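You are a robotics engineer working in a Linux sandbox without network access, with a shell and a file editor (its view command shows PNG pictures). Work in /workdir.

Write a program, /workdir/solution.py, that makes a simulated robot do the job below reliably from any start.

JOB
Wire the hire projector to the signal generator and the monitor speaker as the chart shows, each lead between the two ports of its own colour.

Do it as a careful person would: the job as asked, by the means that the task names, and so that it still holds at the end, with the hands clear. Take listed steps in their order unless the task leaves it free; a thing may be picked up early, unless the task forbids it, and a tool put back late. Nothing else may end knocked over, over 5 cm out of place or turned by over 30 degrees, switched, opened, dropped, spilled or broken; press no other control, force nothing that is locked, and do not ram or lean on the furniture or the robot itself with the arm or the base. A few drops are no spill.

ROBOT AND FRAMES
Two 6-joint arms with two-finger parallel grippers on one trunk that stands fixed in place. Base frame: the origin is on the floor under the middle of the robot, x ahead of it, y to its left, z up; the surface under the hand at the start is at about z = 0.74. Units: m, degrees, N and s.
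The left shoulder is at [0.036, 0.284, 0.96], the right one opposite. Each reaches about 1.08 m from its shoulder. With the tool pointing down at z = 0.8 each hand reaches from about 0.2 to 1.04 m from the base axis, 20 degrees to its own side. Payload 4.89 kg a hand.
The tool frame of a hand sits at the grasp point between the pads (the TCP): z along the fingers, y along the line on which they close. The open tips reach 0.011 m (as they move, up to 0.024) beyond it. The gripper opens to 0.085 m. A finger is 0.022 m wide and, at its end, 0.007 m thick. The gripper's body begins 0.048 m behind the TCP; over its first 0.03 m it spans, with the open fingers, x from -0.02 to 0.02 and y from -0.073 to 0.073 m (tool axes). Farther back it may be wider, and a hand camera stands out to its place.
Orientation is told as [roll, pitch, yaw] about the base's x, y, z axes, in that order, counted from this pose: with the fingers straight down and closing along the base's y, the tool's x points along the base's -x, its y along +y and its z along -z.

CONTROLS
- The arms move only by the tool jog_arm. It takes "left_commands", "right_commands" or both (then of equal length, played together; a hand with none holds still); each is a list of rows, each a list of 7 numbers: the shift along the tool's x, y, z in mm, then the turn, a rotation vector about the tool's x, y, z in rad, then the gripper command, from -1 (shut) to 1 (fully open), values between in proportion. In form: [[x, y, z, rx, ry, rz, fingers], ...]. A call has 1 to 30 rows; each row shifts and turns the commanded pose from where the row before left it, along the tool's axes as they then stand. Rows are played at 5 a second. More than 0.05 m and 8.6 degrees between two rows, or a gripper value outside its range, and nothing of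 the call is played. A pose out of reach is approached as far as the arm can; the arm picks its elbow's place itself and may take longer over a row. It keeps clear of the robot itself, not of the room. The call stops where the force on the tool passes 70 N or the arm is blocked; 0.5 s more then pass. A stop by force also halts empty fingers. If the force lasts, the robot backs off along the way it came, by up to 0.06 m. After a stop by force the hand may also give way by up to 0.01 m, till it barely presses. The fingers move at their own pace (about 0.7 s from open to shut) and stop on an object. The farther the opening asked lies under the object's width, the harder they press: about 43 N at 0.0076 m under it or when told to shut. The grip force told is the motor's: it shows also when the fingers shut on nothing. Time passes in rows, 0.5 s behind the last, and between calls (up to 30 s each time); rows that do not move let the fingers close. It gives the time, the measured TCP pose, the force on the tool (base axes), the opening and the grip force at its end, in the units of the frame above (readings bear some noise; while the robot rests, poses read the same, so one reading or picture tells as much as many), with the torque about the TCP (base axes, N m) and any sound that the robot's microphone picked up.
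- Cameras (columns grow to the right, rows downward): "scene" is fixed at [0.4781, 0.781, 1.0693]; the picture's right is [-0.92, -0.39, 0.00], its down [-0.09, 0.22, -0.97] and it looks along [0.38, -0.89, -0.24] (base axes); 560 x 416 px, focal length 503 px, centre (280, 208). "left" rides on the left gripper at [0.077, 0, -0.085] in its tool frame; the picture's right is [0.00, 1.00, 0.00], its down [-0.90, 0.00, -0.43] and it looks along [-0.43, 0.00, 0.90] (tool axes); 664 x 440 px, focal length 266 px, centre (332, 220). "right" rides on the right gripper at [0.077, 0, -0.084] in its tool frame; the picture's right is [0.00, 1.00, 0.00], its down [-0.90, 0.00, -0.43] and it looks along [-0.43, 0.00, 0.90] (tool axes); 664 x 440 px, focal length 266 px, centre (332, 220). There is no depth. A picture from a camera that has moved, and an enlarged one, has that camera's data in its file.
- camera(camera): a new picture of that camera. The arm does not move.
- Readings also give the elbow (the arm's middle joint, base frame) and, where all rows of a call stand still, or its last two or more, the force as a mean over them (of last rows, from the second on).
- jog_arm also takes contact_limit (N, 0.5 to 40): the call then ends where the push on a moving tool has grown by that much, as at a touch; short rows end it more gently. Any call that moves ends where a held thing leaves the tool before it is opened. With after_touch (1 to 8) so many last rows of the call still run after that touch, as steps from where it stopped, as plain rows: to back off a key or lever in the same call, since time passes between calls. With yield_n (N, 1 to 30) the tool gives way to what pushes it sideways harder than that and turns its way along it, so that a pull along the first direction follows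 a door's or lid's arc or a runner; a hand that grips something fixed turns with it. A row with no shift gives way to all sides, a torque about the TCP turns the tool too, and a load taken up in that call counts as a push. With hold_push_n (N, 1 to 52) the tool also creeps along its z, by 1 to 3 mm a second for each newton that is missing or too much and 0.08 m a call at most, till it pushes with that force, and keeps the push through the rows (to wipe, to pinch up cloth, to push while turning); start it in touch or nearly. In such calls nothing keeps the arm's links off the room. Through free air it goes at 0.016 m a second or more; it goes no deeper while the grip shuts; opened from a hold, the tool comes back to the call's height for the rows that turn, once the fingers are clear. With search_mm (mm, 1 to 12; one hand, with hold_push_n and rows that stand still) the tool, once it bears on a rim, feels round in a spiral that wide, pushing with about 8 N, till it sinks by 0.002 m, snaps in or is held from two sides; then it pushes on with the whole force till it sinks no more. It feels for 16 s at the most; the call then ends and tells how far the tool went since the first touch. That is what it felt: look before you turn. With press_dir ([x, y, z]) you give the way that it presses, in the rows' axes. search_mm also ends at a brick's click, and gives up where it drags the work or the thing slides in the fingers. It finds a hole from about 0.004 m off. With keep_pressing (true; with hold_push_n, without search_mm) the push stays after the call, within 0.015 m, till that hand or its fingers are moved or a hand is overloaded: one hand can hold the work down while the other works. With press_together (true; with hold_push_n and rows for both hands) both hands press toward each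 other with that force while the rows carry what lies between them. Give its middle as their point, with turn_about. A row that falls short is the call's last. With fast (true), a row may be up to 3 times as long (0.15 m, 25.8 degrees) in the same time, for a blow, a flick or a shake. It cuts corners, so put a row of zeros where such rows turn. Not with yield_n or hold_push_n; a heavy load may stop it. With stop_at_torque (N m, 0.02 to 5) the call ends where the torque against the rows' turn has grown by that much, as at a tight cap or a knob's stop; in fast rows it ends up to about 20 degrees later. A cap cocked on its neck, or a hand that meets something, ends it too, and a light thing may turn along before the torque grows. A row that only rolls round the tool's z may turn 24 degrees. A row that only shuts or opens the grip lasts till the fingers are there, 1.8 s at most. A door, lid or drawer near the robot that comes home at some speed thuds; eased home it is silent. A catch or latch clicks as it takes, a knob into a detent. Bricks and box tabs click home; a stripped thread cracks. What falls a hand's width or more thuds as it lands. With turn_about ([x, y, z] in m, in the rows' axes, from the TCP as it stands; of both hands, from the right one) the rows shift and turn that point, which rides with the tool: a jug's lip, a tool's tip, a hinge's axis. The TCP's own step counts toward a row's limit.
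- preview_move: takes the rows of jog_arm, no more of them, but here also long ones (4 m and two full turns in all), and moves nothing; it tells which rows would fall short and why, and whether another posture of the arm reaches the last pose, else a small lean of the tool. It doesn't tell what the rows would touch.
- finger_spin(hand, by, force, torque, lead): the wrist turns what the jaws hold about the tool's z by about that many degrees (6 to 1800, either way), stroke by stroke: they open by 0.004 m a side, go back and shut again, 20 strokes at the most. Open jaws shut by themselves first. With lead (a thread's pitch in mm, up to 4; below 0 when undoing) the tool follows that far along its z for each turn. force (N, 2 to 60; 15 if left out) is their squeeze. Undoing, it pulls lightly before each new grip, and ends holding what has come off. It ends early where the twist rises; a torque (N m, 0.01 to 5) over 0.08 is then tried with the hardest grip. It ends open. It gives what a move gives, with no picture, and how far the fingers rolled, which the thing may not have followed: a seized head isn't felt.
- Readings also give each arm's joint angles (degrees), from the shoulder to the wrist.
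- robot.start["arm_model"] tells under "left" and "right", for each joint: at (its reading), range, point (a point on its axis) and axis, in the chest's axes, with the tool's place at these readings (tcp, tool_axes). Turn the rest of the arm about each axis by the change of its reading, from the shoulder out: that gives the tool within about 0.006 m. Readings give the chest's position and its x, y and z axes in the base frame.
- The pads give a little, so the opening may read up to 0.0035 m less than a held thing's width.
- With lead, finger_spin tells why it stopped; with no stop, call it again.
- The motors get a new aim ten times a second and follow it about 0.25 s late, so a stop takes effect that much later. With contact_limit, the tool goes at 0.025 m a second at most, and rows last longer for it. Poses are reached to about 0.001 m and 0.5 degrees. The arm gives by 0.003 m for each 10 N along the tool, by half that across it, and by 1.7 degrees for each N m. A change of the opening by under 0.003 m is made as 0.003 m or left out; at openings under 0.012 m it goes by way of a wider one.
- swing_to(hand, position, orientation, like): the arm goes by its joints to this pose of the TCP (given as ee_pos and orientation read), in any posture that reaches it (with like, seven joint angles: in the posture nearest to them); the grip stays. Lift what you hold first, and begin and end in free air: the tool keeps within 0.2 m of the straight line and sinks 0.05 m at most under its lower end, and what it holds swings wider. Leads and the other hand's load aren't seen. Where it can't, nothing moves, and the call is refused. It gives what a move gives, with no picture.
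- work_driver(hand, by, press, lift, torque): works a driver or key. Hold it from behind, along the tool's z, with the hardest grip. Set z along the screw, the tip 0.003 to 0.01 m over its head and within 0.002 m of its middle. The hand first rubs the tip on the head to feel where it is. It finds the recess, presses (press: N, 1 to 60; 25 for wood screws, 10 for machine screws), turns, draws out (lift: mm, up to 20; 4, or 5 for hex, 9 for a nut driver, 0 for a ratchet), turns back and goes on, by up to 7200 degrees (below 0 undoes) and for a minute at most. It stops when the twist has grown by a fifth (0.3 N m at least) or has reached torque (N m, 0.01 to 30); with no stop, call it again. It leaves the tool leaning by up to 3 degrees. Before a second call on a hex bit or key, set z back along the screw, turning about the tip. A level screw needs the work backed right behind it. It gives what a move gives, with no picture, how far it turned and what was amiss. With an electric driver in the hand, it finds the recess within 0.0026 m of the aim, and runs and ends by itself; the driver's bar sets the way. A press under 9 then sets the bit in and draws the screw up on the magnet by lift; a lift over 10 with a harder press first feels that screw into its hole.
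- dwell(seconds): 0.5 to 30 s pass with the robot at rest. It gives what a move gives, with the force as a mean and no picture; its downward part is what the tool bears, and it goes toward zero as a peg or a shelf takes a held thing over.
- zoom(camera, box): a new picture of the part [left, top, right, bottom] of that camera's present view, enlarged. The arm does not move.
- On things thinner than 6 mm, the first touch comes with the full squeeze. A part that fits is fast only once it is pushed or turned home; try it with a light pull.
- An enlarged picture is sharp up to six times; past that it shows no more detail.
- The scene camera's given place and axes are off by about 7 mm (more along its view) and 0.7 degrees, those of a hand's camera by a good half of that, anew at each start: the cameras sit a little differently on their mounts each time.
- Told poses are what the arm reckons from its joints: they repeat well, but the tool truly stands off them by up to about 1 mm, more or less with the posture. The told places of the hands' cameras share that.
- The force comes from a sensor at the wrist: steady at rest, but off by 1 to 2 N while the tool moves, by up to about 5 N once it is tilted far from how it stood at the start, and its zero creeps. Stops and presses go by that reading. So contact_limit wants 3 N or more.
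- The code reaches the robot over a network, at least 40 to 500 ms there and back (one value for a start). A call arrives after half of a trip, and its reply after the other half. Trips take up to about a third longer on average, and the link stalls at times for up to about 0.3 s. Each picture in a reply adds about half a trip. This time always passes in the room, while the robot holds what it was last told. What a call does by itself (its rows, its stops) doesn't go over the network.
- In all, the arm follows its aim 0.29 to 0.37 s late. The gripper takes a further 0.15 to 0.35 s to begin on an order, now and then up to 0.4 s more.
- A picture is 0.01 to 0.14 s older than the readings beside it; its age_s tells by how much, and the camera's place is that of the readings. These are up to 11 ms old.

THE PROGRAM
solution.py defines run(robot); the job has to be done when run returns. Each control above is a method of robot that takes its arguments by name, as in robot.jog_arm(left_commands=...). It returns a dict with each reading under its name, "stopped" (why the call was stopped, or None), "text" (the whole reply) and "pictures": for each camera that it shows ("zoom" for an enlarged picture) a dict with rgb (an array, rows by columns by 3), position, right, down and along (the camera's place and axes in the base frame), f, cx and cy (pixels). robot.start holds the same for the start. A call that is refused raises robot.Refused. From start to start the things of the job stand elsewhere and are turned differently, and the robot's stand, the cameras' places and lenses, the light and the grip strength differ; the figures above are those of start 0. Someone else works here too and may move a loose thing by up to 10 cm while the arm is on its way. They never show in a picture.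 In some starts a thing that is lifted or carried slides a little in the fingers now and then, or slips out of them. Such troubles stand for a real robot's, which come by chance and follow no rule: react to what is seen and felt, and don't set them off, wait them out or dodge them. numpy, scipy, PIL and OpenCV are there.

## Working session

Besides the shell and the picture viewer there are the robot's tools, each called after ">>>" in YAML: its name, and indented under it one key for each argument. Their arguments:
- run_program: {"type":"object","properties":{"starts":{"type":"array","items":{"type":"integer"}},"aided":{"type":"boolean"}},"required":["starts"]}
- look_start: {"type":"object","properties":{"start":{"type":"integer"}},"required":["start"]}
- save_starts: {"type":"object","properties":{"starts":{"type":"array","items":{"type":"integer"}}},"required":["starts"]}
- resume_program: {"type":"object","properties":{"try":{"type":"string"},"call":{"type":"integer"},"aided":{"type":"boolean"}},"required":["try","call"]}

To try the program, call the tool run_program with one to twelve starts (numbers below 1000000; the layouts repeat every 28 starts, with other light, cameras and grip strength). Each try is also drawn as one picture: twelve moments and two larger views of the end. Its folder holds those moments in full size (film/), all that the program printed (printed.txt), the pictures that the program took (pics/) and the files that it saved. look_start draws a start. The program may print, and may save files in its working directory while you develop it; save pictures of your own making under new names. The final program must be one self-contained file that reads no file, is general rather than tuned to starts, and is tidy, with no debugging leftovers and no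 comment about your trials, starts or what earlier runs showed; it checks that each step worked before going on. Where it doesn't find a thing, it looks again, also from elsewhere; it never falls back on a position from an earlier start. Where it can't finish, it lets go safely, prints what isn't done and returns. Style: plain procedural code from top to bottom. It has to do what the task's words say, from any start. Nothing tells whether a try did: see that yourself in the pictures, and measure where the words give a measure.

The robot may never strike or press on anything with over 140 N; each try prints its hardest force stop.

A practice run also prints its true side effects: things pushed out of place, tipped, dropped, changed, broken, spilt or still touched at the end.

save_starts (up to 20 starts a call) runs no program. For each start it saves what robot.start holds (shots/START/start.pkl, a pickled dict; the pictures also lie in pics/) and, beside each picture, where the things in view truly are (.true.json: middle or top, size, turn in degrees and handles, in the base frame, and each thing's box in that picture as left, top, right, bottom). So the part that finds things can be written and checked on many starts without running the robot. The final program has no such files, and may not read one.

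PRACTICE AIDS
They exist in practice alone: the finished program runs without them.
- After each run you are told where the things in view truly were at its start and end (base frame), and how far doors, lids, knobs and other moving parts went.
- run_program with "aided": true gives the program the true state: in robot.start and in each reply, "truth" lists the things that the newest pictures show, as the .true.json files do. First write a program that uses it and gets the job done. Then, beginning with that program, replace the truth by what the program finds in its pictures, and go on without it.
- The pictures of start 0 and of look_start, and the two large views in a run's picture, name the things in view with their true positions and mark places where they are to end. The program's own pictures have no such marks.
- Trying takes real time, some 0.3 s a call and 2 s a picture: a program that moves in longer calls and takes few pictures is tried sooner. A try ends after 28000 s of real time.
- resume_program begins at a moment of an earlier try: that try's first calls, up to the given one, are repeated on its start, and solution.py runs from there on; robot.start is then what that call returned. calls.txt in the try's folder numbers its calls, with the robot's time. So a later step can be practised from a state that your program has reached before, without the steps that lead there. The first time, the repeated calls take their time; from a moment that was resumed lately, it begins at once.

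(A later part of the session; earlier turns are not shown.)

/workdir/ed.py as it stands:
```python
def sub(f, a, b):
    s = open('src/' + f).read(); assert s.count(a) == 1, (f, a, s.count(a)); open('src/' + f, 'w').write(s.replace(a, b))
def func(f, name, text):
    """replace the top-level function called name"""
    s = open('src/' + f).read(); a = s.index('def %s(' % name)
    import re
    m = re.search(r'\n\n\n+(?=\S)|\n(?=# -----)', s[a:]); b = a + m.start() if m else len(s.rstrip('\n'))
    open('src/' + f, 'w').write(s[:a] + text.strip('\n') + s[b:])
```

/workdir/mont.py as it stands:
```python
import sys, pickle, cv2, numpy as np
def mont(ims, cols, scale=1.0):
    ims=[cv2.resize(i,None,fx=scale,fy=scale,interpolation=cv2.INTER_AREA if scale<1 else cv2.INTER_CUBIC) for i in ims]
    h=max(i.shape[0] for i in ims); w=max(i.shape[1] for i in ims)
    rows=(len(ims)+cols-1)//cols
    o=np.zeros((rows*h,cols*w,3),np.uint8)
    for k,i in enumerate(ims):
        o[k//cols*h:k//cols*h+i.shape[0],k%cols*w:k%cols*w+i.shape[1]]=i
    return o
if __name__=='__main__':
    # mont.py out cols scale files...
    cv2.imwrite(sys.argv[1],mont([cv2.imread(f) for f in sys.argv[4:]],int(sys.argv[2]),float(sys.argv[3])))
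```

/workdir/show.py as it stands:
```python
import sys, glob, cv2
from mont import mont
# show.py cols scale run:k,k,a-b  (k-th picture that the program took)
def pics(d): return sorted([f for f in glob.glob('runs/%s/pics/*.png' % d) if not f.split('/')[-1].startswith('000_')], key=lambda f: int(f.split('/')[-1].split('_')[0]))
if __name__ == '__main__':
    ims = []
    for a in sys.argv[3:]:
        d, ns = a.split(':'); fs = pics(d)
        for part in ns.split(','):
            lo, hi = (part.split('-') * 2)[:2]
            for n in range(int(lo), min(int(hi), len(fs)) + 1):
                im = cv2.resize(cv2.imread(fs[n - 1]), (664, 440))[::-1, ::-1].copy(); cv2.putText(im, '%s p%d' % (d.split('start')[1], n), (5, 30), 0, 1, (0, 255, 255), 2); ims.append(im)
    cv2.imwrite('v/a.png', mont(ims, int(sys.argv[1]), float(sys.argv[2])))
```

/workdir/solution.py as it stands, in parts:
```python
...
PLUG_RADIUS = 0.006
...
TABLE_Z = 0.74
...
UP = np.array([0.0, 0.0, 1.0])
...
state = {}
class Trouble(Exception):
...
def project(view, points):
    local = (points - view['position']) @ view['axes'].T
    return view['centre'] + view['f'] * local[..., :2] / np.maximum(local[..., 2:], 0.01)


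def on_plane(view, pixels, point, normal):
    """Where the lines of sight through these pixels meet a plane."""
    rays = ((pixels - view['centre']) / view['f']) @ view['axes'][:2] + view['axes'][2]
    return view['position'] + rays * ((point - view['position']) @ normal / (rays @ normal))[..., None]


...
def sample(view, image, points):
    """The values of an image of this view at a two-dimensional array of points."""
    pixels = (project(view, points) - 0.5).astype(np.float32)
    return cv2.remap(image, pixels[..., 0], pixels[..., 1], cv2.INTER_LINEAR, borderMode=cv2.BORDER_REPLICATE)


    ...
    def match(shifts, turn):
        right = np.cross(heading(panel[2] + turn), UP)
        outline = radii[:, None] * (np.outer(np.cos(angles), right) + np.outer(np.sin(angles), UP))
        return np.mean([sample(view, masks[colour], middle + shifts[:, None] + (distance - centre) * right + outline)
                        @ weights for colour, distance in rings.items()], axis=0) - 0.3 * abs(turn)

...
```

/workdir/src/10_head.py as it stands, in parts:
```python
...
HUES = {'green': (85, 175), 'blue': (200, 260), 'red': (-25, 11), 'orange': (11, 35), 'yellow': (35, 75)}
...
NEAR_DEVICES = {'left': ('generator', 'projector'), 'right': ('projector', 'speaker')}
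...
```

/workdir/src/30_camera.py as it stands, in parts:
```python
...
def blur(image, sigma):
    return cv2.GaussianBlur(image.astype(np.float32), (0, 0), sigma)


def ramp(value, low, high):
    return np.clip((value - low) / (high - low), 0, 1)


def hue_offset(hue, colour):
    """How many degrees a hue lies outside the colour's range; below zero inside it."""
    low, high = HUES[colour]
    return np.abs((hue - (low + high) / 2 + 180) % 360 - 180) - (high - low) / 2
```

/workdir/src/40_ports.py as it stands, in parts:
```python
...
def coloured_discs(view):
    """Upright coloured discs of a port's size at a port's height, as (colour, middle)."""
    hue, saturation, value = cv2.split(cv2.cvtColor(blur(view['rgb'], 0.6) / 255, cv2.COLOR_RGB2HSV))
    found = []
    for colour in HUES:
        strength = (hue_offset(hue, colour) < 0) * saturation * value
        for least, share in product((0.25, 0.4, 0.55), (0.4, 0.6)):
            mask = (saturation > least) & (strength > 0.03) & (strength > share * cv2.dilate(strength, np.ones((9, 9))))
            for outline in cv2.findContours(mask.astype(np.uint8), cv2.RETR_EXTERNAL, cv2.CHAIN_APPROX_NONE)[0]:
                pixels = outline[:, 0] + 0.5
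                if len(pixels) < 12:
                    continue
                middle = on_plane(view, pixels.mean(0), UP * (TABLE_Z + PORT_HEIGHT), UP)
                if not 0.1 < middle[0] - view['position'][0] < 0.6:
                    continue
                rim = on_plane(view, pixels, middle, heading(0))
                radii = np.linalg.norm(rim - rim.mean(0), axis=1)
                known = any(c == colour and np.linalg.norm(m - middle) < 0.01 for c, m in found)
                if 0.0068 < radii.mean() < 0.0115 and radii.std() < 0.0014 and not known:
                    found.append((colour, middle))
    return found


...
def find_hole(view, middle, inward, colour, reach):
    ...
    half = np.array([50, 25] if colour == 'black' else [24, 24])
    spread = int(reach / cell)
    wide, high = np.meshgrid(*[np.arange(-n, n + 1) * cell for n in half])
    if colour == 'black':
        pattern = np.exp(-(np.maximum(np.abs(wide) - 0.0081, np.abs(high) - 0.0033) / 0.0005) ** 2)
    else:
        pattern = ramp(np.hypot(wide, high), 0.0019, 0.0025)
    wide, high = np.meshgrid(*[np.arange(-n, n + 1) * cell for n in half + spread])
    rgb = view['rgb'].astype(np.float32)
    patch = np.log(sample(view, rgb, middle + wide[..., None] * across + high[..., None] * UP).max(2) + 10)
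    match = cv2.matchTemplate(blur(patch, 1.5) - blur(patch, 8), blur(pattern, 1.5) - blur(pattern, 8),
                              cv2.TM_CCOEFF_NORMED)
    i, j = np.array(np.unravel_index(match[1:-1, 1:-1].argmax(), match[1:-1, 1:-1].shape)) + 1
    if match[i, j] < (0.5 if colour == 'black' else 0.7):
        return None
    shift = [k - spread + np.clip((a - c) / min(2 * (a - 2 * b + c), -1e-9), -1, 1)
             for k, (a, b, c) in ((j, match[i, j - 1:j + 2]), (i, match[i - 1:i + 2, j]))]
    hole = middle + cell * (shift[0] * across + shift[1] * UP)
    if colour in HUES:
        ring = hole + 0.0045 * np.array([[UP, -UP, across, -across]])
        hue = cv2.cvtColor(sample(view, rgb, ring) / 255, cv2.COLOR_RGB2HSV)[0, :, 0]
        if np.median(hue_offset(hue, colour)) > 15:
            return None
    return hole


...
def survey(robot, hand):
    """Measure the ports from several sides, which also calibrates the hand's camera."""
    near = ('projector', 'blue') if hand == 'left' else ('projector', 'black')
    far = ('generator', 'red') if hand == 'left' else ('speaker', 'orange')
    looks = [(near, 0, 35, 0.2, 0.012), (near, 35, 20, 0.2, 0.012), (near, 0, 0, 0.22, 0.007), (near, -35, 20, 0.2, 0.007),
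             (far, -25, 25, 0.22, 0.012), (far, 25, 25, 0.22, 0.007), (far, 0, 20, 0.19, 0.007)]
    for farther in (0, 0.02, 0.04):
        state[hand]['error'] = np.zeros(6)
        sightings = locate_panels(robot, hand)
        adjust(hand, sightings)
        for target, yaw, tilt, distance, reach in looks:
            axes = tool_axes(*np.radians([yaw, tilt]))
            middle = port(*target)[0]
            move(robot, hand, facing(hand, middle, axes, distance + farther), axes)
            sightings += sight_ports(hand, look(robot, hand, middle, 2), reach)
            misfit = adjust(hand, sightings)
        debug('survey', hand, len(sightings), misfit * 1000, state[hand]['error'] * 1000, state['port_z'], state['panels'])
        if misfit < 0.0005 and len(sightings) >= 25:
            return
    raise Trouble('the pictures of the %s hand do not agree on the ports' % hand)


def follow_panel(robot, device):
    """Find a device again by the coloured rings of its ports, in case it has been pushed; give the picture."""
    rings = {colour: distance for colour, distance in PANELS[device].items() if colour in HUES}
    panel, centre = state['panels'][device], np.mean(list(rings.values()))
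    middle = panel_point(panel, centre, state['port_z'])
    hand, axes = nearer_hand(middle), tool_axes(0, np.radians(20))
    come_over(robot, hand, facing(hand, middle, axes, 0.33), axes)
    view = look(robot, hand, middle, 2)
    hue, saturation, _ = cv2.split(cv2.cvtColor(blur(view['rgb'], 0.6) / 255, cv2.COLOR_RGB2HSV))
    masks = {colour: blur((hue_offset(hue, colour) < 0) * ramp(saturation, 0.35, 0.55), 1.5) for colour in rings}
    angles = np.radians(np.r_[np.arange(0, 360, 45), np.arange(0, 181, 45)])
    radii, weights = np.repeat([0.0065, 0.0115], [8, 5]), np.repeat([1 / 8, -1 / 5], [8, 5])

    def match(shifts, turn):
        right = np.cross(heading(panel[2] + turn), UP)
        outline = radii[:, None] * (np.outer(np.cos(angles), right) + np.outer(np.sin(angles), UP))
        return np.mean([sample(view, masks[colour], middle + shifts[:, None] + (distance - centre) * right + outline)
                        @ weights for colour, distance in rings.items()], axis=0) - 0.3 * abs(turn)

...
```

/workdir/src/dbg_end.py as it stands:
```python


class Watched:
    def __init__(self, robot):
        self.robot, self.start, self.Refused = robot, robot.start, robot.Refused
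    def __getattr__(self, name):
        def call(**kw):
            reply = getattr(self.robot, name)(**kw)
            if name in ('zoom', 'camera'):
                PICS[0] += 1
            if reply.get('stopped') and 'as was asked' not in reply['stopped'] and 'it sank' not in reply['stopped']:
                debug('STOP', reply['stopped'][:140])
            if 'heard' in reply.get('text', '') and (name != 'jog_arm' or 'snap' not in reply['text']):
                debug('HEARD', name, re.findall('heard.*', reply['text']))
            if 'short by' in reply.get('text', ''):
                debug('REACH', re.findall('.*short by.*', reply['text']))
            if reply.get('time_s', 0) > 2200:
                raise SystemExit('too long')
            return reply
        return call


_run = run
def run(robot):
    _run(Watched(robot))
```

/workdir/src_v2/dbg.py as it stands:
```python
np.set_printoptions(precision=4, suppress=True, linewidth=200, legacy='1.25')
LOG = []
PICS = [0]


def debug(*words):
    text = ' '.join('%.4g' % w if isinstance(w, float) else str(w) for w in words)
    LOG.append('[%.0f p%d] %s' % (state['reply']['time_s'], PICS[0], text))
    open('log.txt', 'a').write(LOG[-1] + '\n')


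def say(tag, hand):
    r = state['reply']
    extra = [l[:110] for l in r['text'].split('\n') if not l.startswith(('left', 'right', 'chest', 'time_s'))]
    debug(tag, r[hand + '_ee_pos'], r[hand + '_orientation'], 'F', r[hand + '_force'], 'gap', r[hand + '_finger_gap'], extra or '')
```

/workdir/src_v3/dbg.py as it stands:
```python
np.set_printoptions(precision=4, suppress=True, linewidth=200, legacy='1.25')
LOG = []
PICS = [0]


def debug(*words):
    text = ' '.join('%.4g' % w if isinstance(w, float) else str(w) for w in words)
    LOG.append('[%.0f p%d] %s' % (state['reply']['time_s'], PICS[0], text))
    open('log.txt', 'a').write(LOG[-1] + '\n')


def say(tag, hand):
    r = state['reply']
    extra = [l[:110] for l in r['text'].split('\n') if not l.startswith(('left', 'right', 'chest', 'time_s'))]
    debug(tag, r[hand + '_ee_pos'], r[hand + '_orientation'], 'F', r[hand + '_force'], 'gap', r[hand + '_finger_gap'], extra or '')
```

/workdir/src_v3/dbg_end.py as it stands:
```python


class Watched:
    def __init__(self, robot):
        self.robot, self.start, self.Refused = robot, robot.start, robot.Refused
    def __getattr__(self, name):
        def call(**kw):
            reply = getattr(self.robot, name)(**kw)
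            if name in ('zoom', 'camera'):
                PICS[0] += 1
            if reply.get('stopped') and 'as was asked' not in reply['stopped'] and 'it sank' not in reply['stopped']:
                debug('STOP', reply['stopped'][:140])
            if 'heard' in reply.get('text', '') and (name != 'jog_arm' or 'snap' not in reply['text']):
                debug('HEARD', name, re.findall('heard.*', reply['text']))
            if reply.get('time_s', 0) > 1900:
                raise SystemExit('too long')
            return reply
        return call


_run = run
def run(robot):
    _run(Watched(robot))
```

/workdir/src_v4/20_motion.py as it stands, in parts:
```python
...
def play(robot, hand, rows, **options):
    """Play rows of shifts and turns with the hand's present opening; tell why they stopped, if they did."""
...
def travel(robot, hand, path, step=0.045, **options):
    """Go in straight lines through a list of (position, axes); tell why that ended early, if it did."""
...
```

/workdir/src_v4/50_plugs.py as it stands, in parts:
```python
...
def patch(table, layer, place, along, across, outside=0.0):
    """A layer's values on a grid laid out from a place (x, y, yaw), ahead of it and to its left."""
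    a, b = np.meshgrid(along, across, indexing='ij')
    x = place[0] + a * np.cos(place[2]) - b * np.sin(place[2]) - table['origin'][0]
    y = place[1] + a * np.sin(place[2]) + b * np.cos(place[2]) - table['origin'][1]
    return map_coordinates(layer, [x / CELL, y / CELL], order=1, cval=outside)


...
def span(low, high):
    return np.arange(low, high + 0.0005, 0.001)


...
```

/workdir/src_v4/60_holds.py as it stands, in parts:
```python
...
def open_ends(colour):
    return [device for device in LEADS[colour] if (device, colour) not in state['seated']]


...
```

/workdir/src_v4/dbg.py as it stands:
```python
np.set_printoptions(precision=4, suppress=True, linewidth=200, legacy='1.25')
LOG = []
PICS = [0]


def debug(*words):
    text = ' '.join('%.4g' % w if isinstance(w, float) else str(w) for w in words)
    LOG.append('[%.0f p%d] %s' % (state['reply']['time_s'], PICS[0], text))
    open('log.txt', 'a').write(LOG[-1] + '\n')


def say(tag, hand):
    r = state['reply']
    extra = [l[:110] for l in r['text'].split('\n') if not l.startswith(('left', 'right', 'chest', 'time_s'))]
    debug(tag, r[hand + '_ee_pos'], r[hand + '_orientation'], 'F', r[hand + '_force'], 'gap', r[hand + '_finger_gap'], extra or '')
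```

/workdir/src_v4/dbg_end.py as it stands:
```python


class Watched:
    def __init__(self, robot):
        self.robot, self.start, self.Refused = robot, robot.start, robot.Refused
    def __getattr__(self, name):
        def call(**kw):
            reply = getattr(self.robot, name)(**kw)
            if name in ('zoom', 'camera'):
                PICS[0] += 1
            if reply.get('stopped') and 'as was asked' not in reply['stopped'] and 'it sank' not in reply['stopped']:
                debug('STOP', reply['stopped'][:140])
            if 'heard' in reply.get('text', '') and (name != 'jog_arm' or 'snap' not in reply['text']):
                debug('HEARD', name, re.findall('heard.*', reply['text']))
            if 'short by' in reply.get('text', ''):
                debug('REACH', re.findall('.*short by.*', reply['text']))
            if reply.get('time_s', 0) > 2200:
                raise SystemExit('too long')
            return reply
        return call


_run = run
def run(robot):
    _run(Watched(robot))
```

```bash
cd /workdir; cat > e1.py <<'EOF'
from ed import *
sub('30_camera.py', """    return np.abs((hue - (low + high) / 2 + 180) % 360 - 180) - (high - low) / 2
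""", """    return np.abs((hue - (low + high) / 2 + 180) % 360 - 180) - (high - low) / 2


def colour_shares(view, colour):
    \"\"\"For each pixel its saturation, and how strongly it shows a colour as a share of the most nearby.\"\"\"
    hue, saturation, value = cv2.split(cv2.cvtColor(blur(view['rgb'], 0.6) / 255, cv2.COLOR_RGB2HSV))
    strength = (hue_offset(hue, colour) < 0) * saturation * value
    return saturation, strength / np.maximum(cv2.dilate(strength, np.ones((9, 9))), 0.06)
""")
sub('40_ports.py', """    hue, saturation, value = cv2.split(cv2.cvtColor(blur(view['rgb'], 0.6) / 255, cv2.COLOR_RGB2HSV))
    found = []
    for colour in HUES:
        strength = (hue_offset(hue, colour) < 0) * saturation * value
        for least, share in product((0.25, 0.4, 0.55), (0.4, 0.6)):
            mask = (saturation > least) & (strength > 0.03) & (strength > share * cv2.dilate(strength, np.ones((9, 9))))
            for outline in cv2.findContours(mask.astype(np.uint8), cv2.RETR_EXTERNAL, cv2.CHAIN_APPROX_NONE)[0]:
""", """    found = []
    for colour in HUES:
        saturation, share = colour_shares(view, colour)
        for least_saturation, least_share in product((0.25, 0.4, 0.55), (0.4, 0.6)):
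            mask = np.uint8((saturation > least_saturation) & (share > least_share))
            for outline in cv2.findContours(mask, cv2.RETR_EXTERNAL, cv2.CHAIN_APPROX_NONE)[0]:
""")
sub('40_ports.py', """    hue, saturation, _ = cv2.split(cv2.cvtColor(blur(view['rgb'], 0.6) / 255, cv2.COLOR_RGB2HSV))
    masks = {colour: blur((hue_offset(hue, colour) < 0) * ramp(saturation, 0.35, 0.55), 1.5) for colour in rings}
""", """    masks = {}
    for colour in rings:
        saturation, share = colour_shares(view, colour)
        masks[colour] = blur(ramp(saturation, 0.33, 0.5) * ramp(share, 0.3, 0.55), 1.5)
""")
sub('40_ports.py', """        if misfit < 0.0005 and len(sightings) >= 25:
""", """        devices = [device for _, device, *_ in sightings]
        if misfit < 0.0005 and len(devices) >= 25 and min(map(devices.count, NEAR_DEVICES[hand])) >= 3:
""")
EOF
python e1.py; python t_disc.py; python t_fol.py; grep -H follow runs/02[04]*/log.txt | awk '$5<0.8' | cut -c1-150
```

```text
plain 89 bad 0 extra 96 []
jitter 89 bad 2 extra 134 [('35', 'r', '024', [4, 1]), ('32', 'l', '003', [0, 0])]
jitter 89 bad 0 extra 126 []
jitter 89 bad 2 extra 146 [('46', 'r', '024', [0, 0]), ('45', 'r', '024', [4, 1])]
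generator 25 [[0.   0.   0.92 0.94 0.94]
 [0.   0.   0.94 0.95 0.95]]
projector 27 [[0.85 0.87 0.87 0.89 0.91]
 [0.87 0.88 0.9  0.91 0.92]]
speaker 36 [[0.86 0.86 0.95 0.96 0.96]
 [0.92 0.92 0.96 0.96 0.97]]
left [16 19 16 19] [16.7 20.9 16.7 20.9]
right [27  3 27  3] [28.4  3.  28.4  3. ]
runs/020_start33/log.txt:[875 p89] follow speaker 0.7682 [ 6. -0.  0.] 0
runs/020_start33/log.txt:[875 p89] follow speaker 0.762 [5.4 0.3 0. ] 0
runs/020_start34/log.txt:[822 p92] follow speaker 0.4236 [ 7.4 -0.5  0. ] 0
runs/020_start34/log.txt:[822 p92] follow speaker 0.5876 [ 67. -41.   0.] 0
runs/020_start52/log.txt:[753 p79] follow generator 0.007753 [ 5.3 -2.1  0. ] 0
runs/020_start52/log.txt:[753 p79] follow generator 0.1894 [-54.6   1.7   0. ] 0
```

```bash
cd /workdir; grep -A12 -B3 'p79. follow' runs/020_start52/log.txt | cut -c1-170 | head -30; python show.py 2 1 020_start52:79,80
```

```text
[723 p78]    hover 0.8915 [ 0.4417 -0.1241] 0.1435
[750 p78]    touch [  1.8094  -6.0846 219.9026]
[750 p78] TROUBLE the fingers came down on something beside the orange lead
[753 p79] follow generator 0.007753 [ 5.3 -2.1  0. ] 0
[753 p79] follow generator 0.1894 [-54.6   1.7   0. ] 0
[759 p80] inspect generator green 0.9139 [3 3 3 3 3 4 4 5 6 7 9 9 9 9 9 9 9 9 0 0 0 0 0 0 0 0 0 0 0 0 0]
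[759 p80] inspect generator blue 1 [3 3 3 3 3 4 5 5 6 7 9 9 9 9 9 9 9 9 0 0 0 0 0 0 0 0 0 0 0 0 0]
[759 p80] inspect generator red 1 [3 3 3 3 3 3 5 5 6 7 9 9 9 9 9 9 9 9 0 0 0 0 0 0 0 0 0 0 0 0 0]
[759 p80] inspect generator black 1 [2 1 1 1 1 2 3 3 4 5 9 9 9 9 9 9 9 9 0 0 0 0 0 0 0 0 0 0 0 0 0]
[766 p81] follow projector 0.9641 [-0. -0.  0.] 0
[768 p82] inspect projector green 0.8495 [3 3 3 3 3 3 4 5 6 6 9 9 9 9 9 9 9 3 0 0 0 0 0 0 0 0 0 0 0 0 0]
[768 p82] inspect projector blue 0.8494 [3 3 3 3 3 4 4 5 6 7 9 9 9 9 9 9 9 3 0 0 0 0 0 0 0 0 0 0 0 0 0]
[768 p82] inspect projector red 0.8492 [3 3 3 3 3 4 4 5 6 6 9 9 9 9 9 9 9 3 0 0 0 0 0 0 0 0 0 0 0 0 0]
[768 p82] inspect projector black 0.8491 [2 2 2 2 2 2 3 3 4 5 8 9 9 9 9 9 9 3 0 0 0 0 0 0 0 0 0 0 0 0 0]
[768 p82] inspect projector white 0.8488 [3 3 3 3 3 4 5 5 6 7 9 9 9 9 9 9 9 3 0 0 0 0 0 0 0 0 0 0 0 0 0]
[772 p83] follow speaker 0.9354 [ 2.3 -0.   0. ] 0
[777 p85] scan 2 ['white', 'orange'] {'white': [[0.88, 0.74, -0.05, 1.03]], 'orange': [[0.91, 0.7, -0.36, -0.6], [0.9, 0.74, -0.31, -0.6]]}
```

View /workdir/v/a.png

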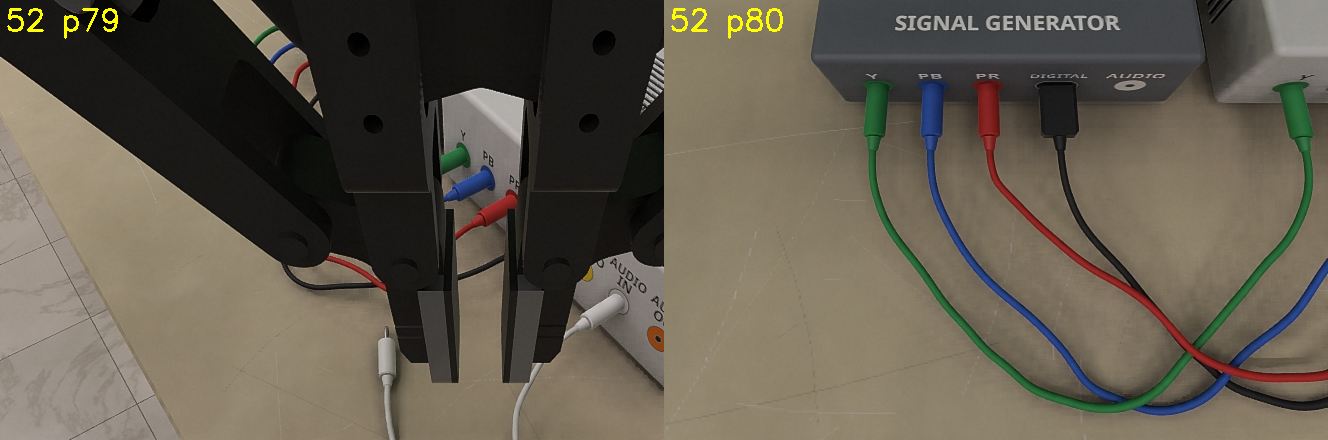

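```bash
cd /workdir; cat > mk.py <<'EOF'
import glob, re, sys
final = sys.argv[1:] == ['final']
files = sorted(glob.glob('src/[1-9]0_*.py'))
if not final: files = files[:1] + ['src/dbg.py'] + files[1:] + ['src/dbg_end.py']
text = '\n\n\n'.join(open(f).read().strip('\n') for f in files) + '\n'
if final: text = ''.join(l for l in text.splitlines(True) if not re.match(r'\s*(debug\(|trace = |trace\.append)', l))
open('solution.py', 'w').write(text)
EOF
echo 'cd /workdir; python mk.py $1; python -c "import solution"' > build.sh; sh build.sh final; grep -n -e debug -e 'say(' -e 'trace\b' solution.py; awk 'length>120{print FILENAME":"NR": "length": "$0}' solution.py; wc solution.py; python -m pyflakes solution.py 2>&1 | head; python -m pycodestyle --max-line-length=120 solution.py 2>&1 | head
```

```text
solution.py:119: 123:         stopped = play(robot, hand, [np.r_[(there - here) @ axes * 1000, Rotation.from_matrix(axes.T @ turned).as_rotvec()]
solution.py:425: 123:     looks = [(near, 0, 35, 0.2, 0.012), (near, 35, 20, 0.2, 0.012), (near, 0, 0, 0.22, 0.007), (near, -35, 20, 0.2, 0.007),
solution.py:535: 130:     grey = (1 - ramp(strength, 0.3, 0.4)) * ramp(tint[..., 1] - 0.5 * tint[..., 0] + 0.03 * np.minimum(brightness, 0), 0.05, 0.12)
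solution.py:699: 125:     beside = patch(table, thick, plug, span(-0.012, 0.012), np.outer([-1, 1], span(half + 0.005, half + 0.013)).ravel(), 1.0)
solution.py:872: 121:         travel(robot, hand, [(back, axes), (np.r_[back[:2], clear[2]], axes), (clear, axes)], step=0.02, contact_limit=8)
solution.py:1045: 122:         if all(sum(score > least for score, _ in state['loose'][colour]) >= len(open_ends(colour)) for colour in colours):
solution.py:1063: 124:             body = on_plane(table['view'], project(table['view'], middle - 0.02 * inward), UP * (TABLE_Z + PLUG_RADIUS), UP)
 1211  7512 59956 solution.py
python3.13: No module named pyflakes
python3.13: No module named pycodestyle
```

```bash
cd /workdir; cat > e1.py <<'EOF'
from ed import *
sub('20_motion.py', """        stopped = play(robot, hand, [np.r_[(there - here) @ axes * 1000, Rotation.from_matrix(axes.T @ turned).as_rotvec()]
                                     for (here, axes), (there, turned) in zip(part, part[1:])], **options)
""", """        rows = [np.r_[(there - here) @ axes * 1000, Rotation.from_matrix(axes.T @ turned).as_rotvec()]
                for (here, axes), (there, turned) in zip(part, part[1:])]
        stopped = play(robot, hand, rows, **options)
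""")
sub('40_ports.py', """    looks = [(near, 0, 35, 0.2, 0.012), (near, 35, 20, 0.2, 0.012), (near, 0, 0, 0.22, 0.007), (near, -35, 20, 0.2, 0.007),
             (far, -25, 25, 0.22, 0.012), (far, 25, 25, 0.22, 0.007), (far, 0, 20, 0.19, 0.007)]
""", """    looks = [(near, 0, 35, 0.2, 0.012), (near, 35, 20, 0.2, 0.012), (near, 0, 0, 0.22, 0.007),
             (near, -35, 20, 0.2, 0.007), (far, -25, 25, 0.22, 0.012), (far, 25, 25, 0.22, 0.007),
             (far, 0, 20, 0.19, 0.007)]
""")
sub('50_plugs.py', """    grey = (1 - ramp(strength, 0.3, 0.4)) * ramp(tint[..., 1] - 0.5 * tint[..., 0] + 0.03 * np.minimum(brightness, 0), 0.05, 0.12)
""", """    coolness = tint[..., 1] - 0.5 * tint[..., 0] + 0.03 * np.minimum(brightness, 0)
    grey = (1 - ramp(strength, 0.3, 0.4)) * ramp(coolness, 0.05, 0.12)
""")
sub('60_holds.py', """    beside = patch(table, thick, plug, span(-0.012, 0.012), np.outer([-1, 1], span(half + 0.005, half + 0.013)).ravel(), 1.0)
""", """    strips = np.outer([-1, 1], span(half + 0.005, half + 0.013)).ravel()
    beside = patch(table, thick, plug, span(-0.012, 0.012), strips, 1.0)
""")
sub('70_handle.py', """        travel(robot, hand, [(back, axes), (np.r_[back[:2], clear[2]], axes), (clear, axes)], step=0.02, contact_limit=8)
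""", """        path = [(back, axes), (np.r_[back[:2], clear[2]], axes), (clear, axes)]
        travel(robot, hand, path, step=0.02, contact_limit=8)
""")
sub('80_main.py', """        if all(sum(score > least for score, _ in state['loose'][colour]) >= len(open_ends(colour)) for colour in colours):
            break
""", """        counts = {colour: sum(score > least for score, _ in state['loose'][colour]) for colour in colours}
        if all(count >= len(open_ends(colour)) for colour, count in counts.items()):
            break
""")
sub('80_main.py', """            body = on_plane(table['view'], project(table['view'], middle - 0.02 * inward), UP * (TABLE_Z + PLUG_RADIUS), UP)
""", """            pixel = project(table['view'], middle - 0.02 * inward)
            body = on_plane(table['view'], pixel, UP * (TABLE_Z + PLUG_RADIUS), UP)
""")
EOF
python e1.py; sh build.sh final; awk 'length>120' solution.py; cat > lint.py <<'EOF'
import ast, builtins
t = ast.parse(open('solution.py').read())
loads = {n.id for n in ast.walk(t) if isinstance(n, ast.Name) and isinstance(n.ctx, ast.Load)}
top = set()
for n in t.body:
    names = [n.name] if isinstance(n, (ast.FunctionDef, ast.ClassDef)) else [a.asname or a.name for a in n.names] if isinstance(n, (ast.Import, ast.ImportFrom)) else [x.id for x in ast.walk(n) if isinstance(x, ast.Name) and isinstance(x.ctx, ast.Store)]
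    top |= set(names)
    for x in names:
        if x not in loads: print('unused top', x)
for n in t.body:
    if isinstance(n, ast.FunctionDef):
        st = {x.id for x in ast.walk(n) if isinstance(x, ast.Name) and isinstance(x.ctx, ast.Store)} | {a.arg for x in ast.walk(n) if isinstance(x, ast.arguments) for a in x.args + [v for v in (x.vararg, x.kwarg) if v]} | {x.name for x in ast.walk(n) if isinstance(x, (ast.FunctionDef, ast.ExceptHandler)) and x is not n}
        ld = {x.id for x in ast.walk(n) if isinstance(x, ast.Name) and isinstance(x.ctx, ast.Load)}
        if st - ld - {'_'}: print(n.name, 'unused', st - ld - {'_'})
        if ld - st - top - set(dir(builtins)): print(n.name, 'UNDEFINED', ld - st - top - set(dir(builtins)))
        if st & top: print(n.name, 'shadows', st & top)
EOF
python lint.py
```

```text
unused top run
find_hole shadows {'patch'}
```

```bash
cd /workdir; cat > e1.py <<'EOF'
from ed import *
sub('40_ports.py', "    patch = np.log(sample(view, rgb, middle", "    face = np.log(sample(view, rgb, middle")
sub('40_ports.py', "blur(patch, 1.5) - blur(patch, 8)", "blur(face, 1.5) - blur(face, 8)")
sub('40_ports.py', """    rgb = view['rgb'].astype(np.float32)
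""", "")
sub('40_ports.py', "sample(view, rgb, middle", "sample(view, view['rgb'], middle")
sub('40_ports.py', "sample(view, rgb, ring)", "sample(view, view['rgb'], ring)")
EOF
python e1.py; sh build.sh final; python lint.py; awk 'length>120' solution.py; sed -i 's/raw\[.rgb.\] \* g), err\[m/np.float32(raw["rgb"] * g)), err[m/' t_fol.py; python t_fol.py | tail -2; sh build.sh
```

```text
unused top run
left [16 19 16 19] [16.7 20.9 16.7 20.9]
right [27  3 27  3] [28.4  3.  28.4  3. ]
```

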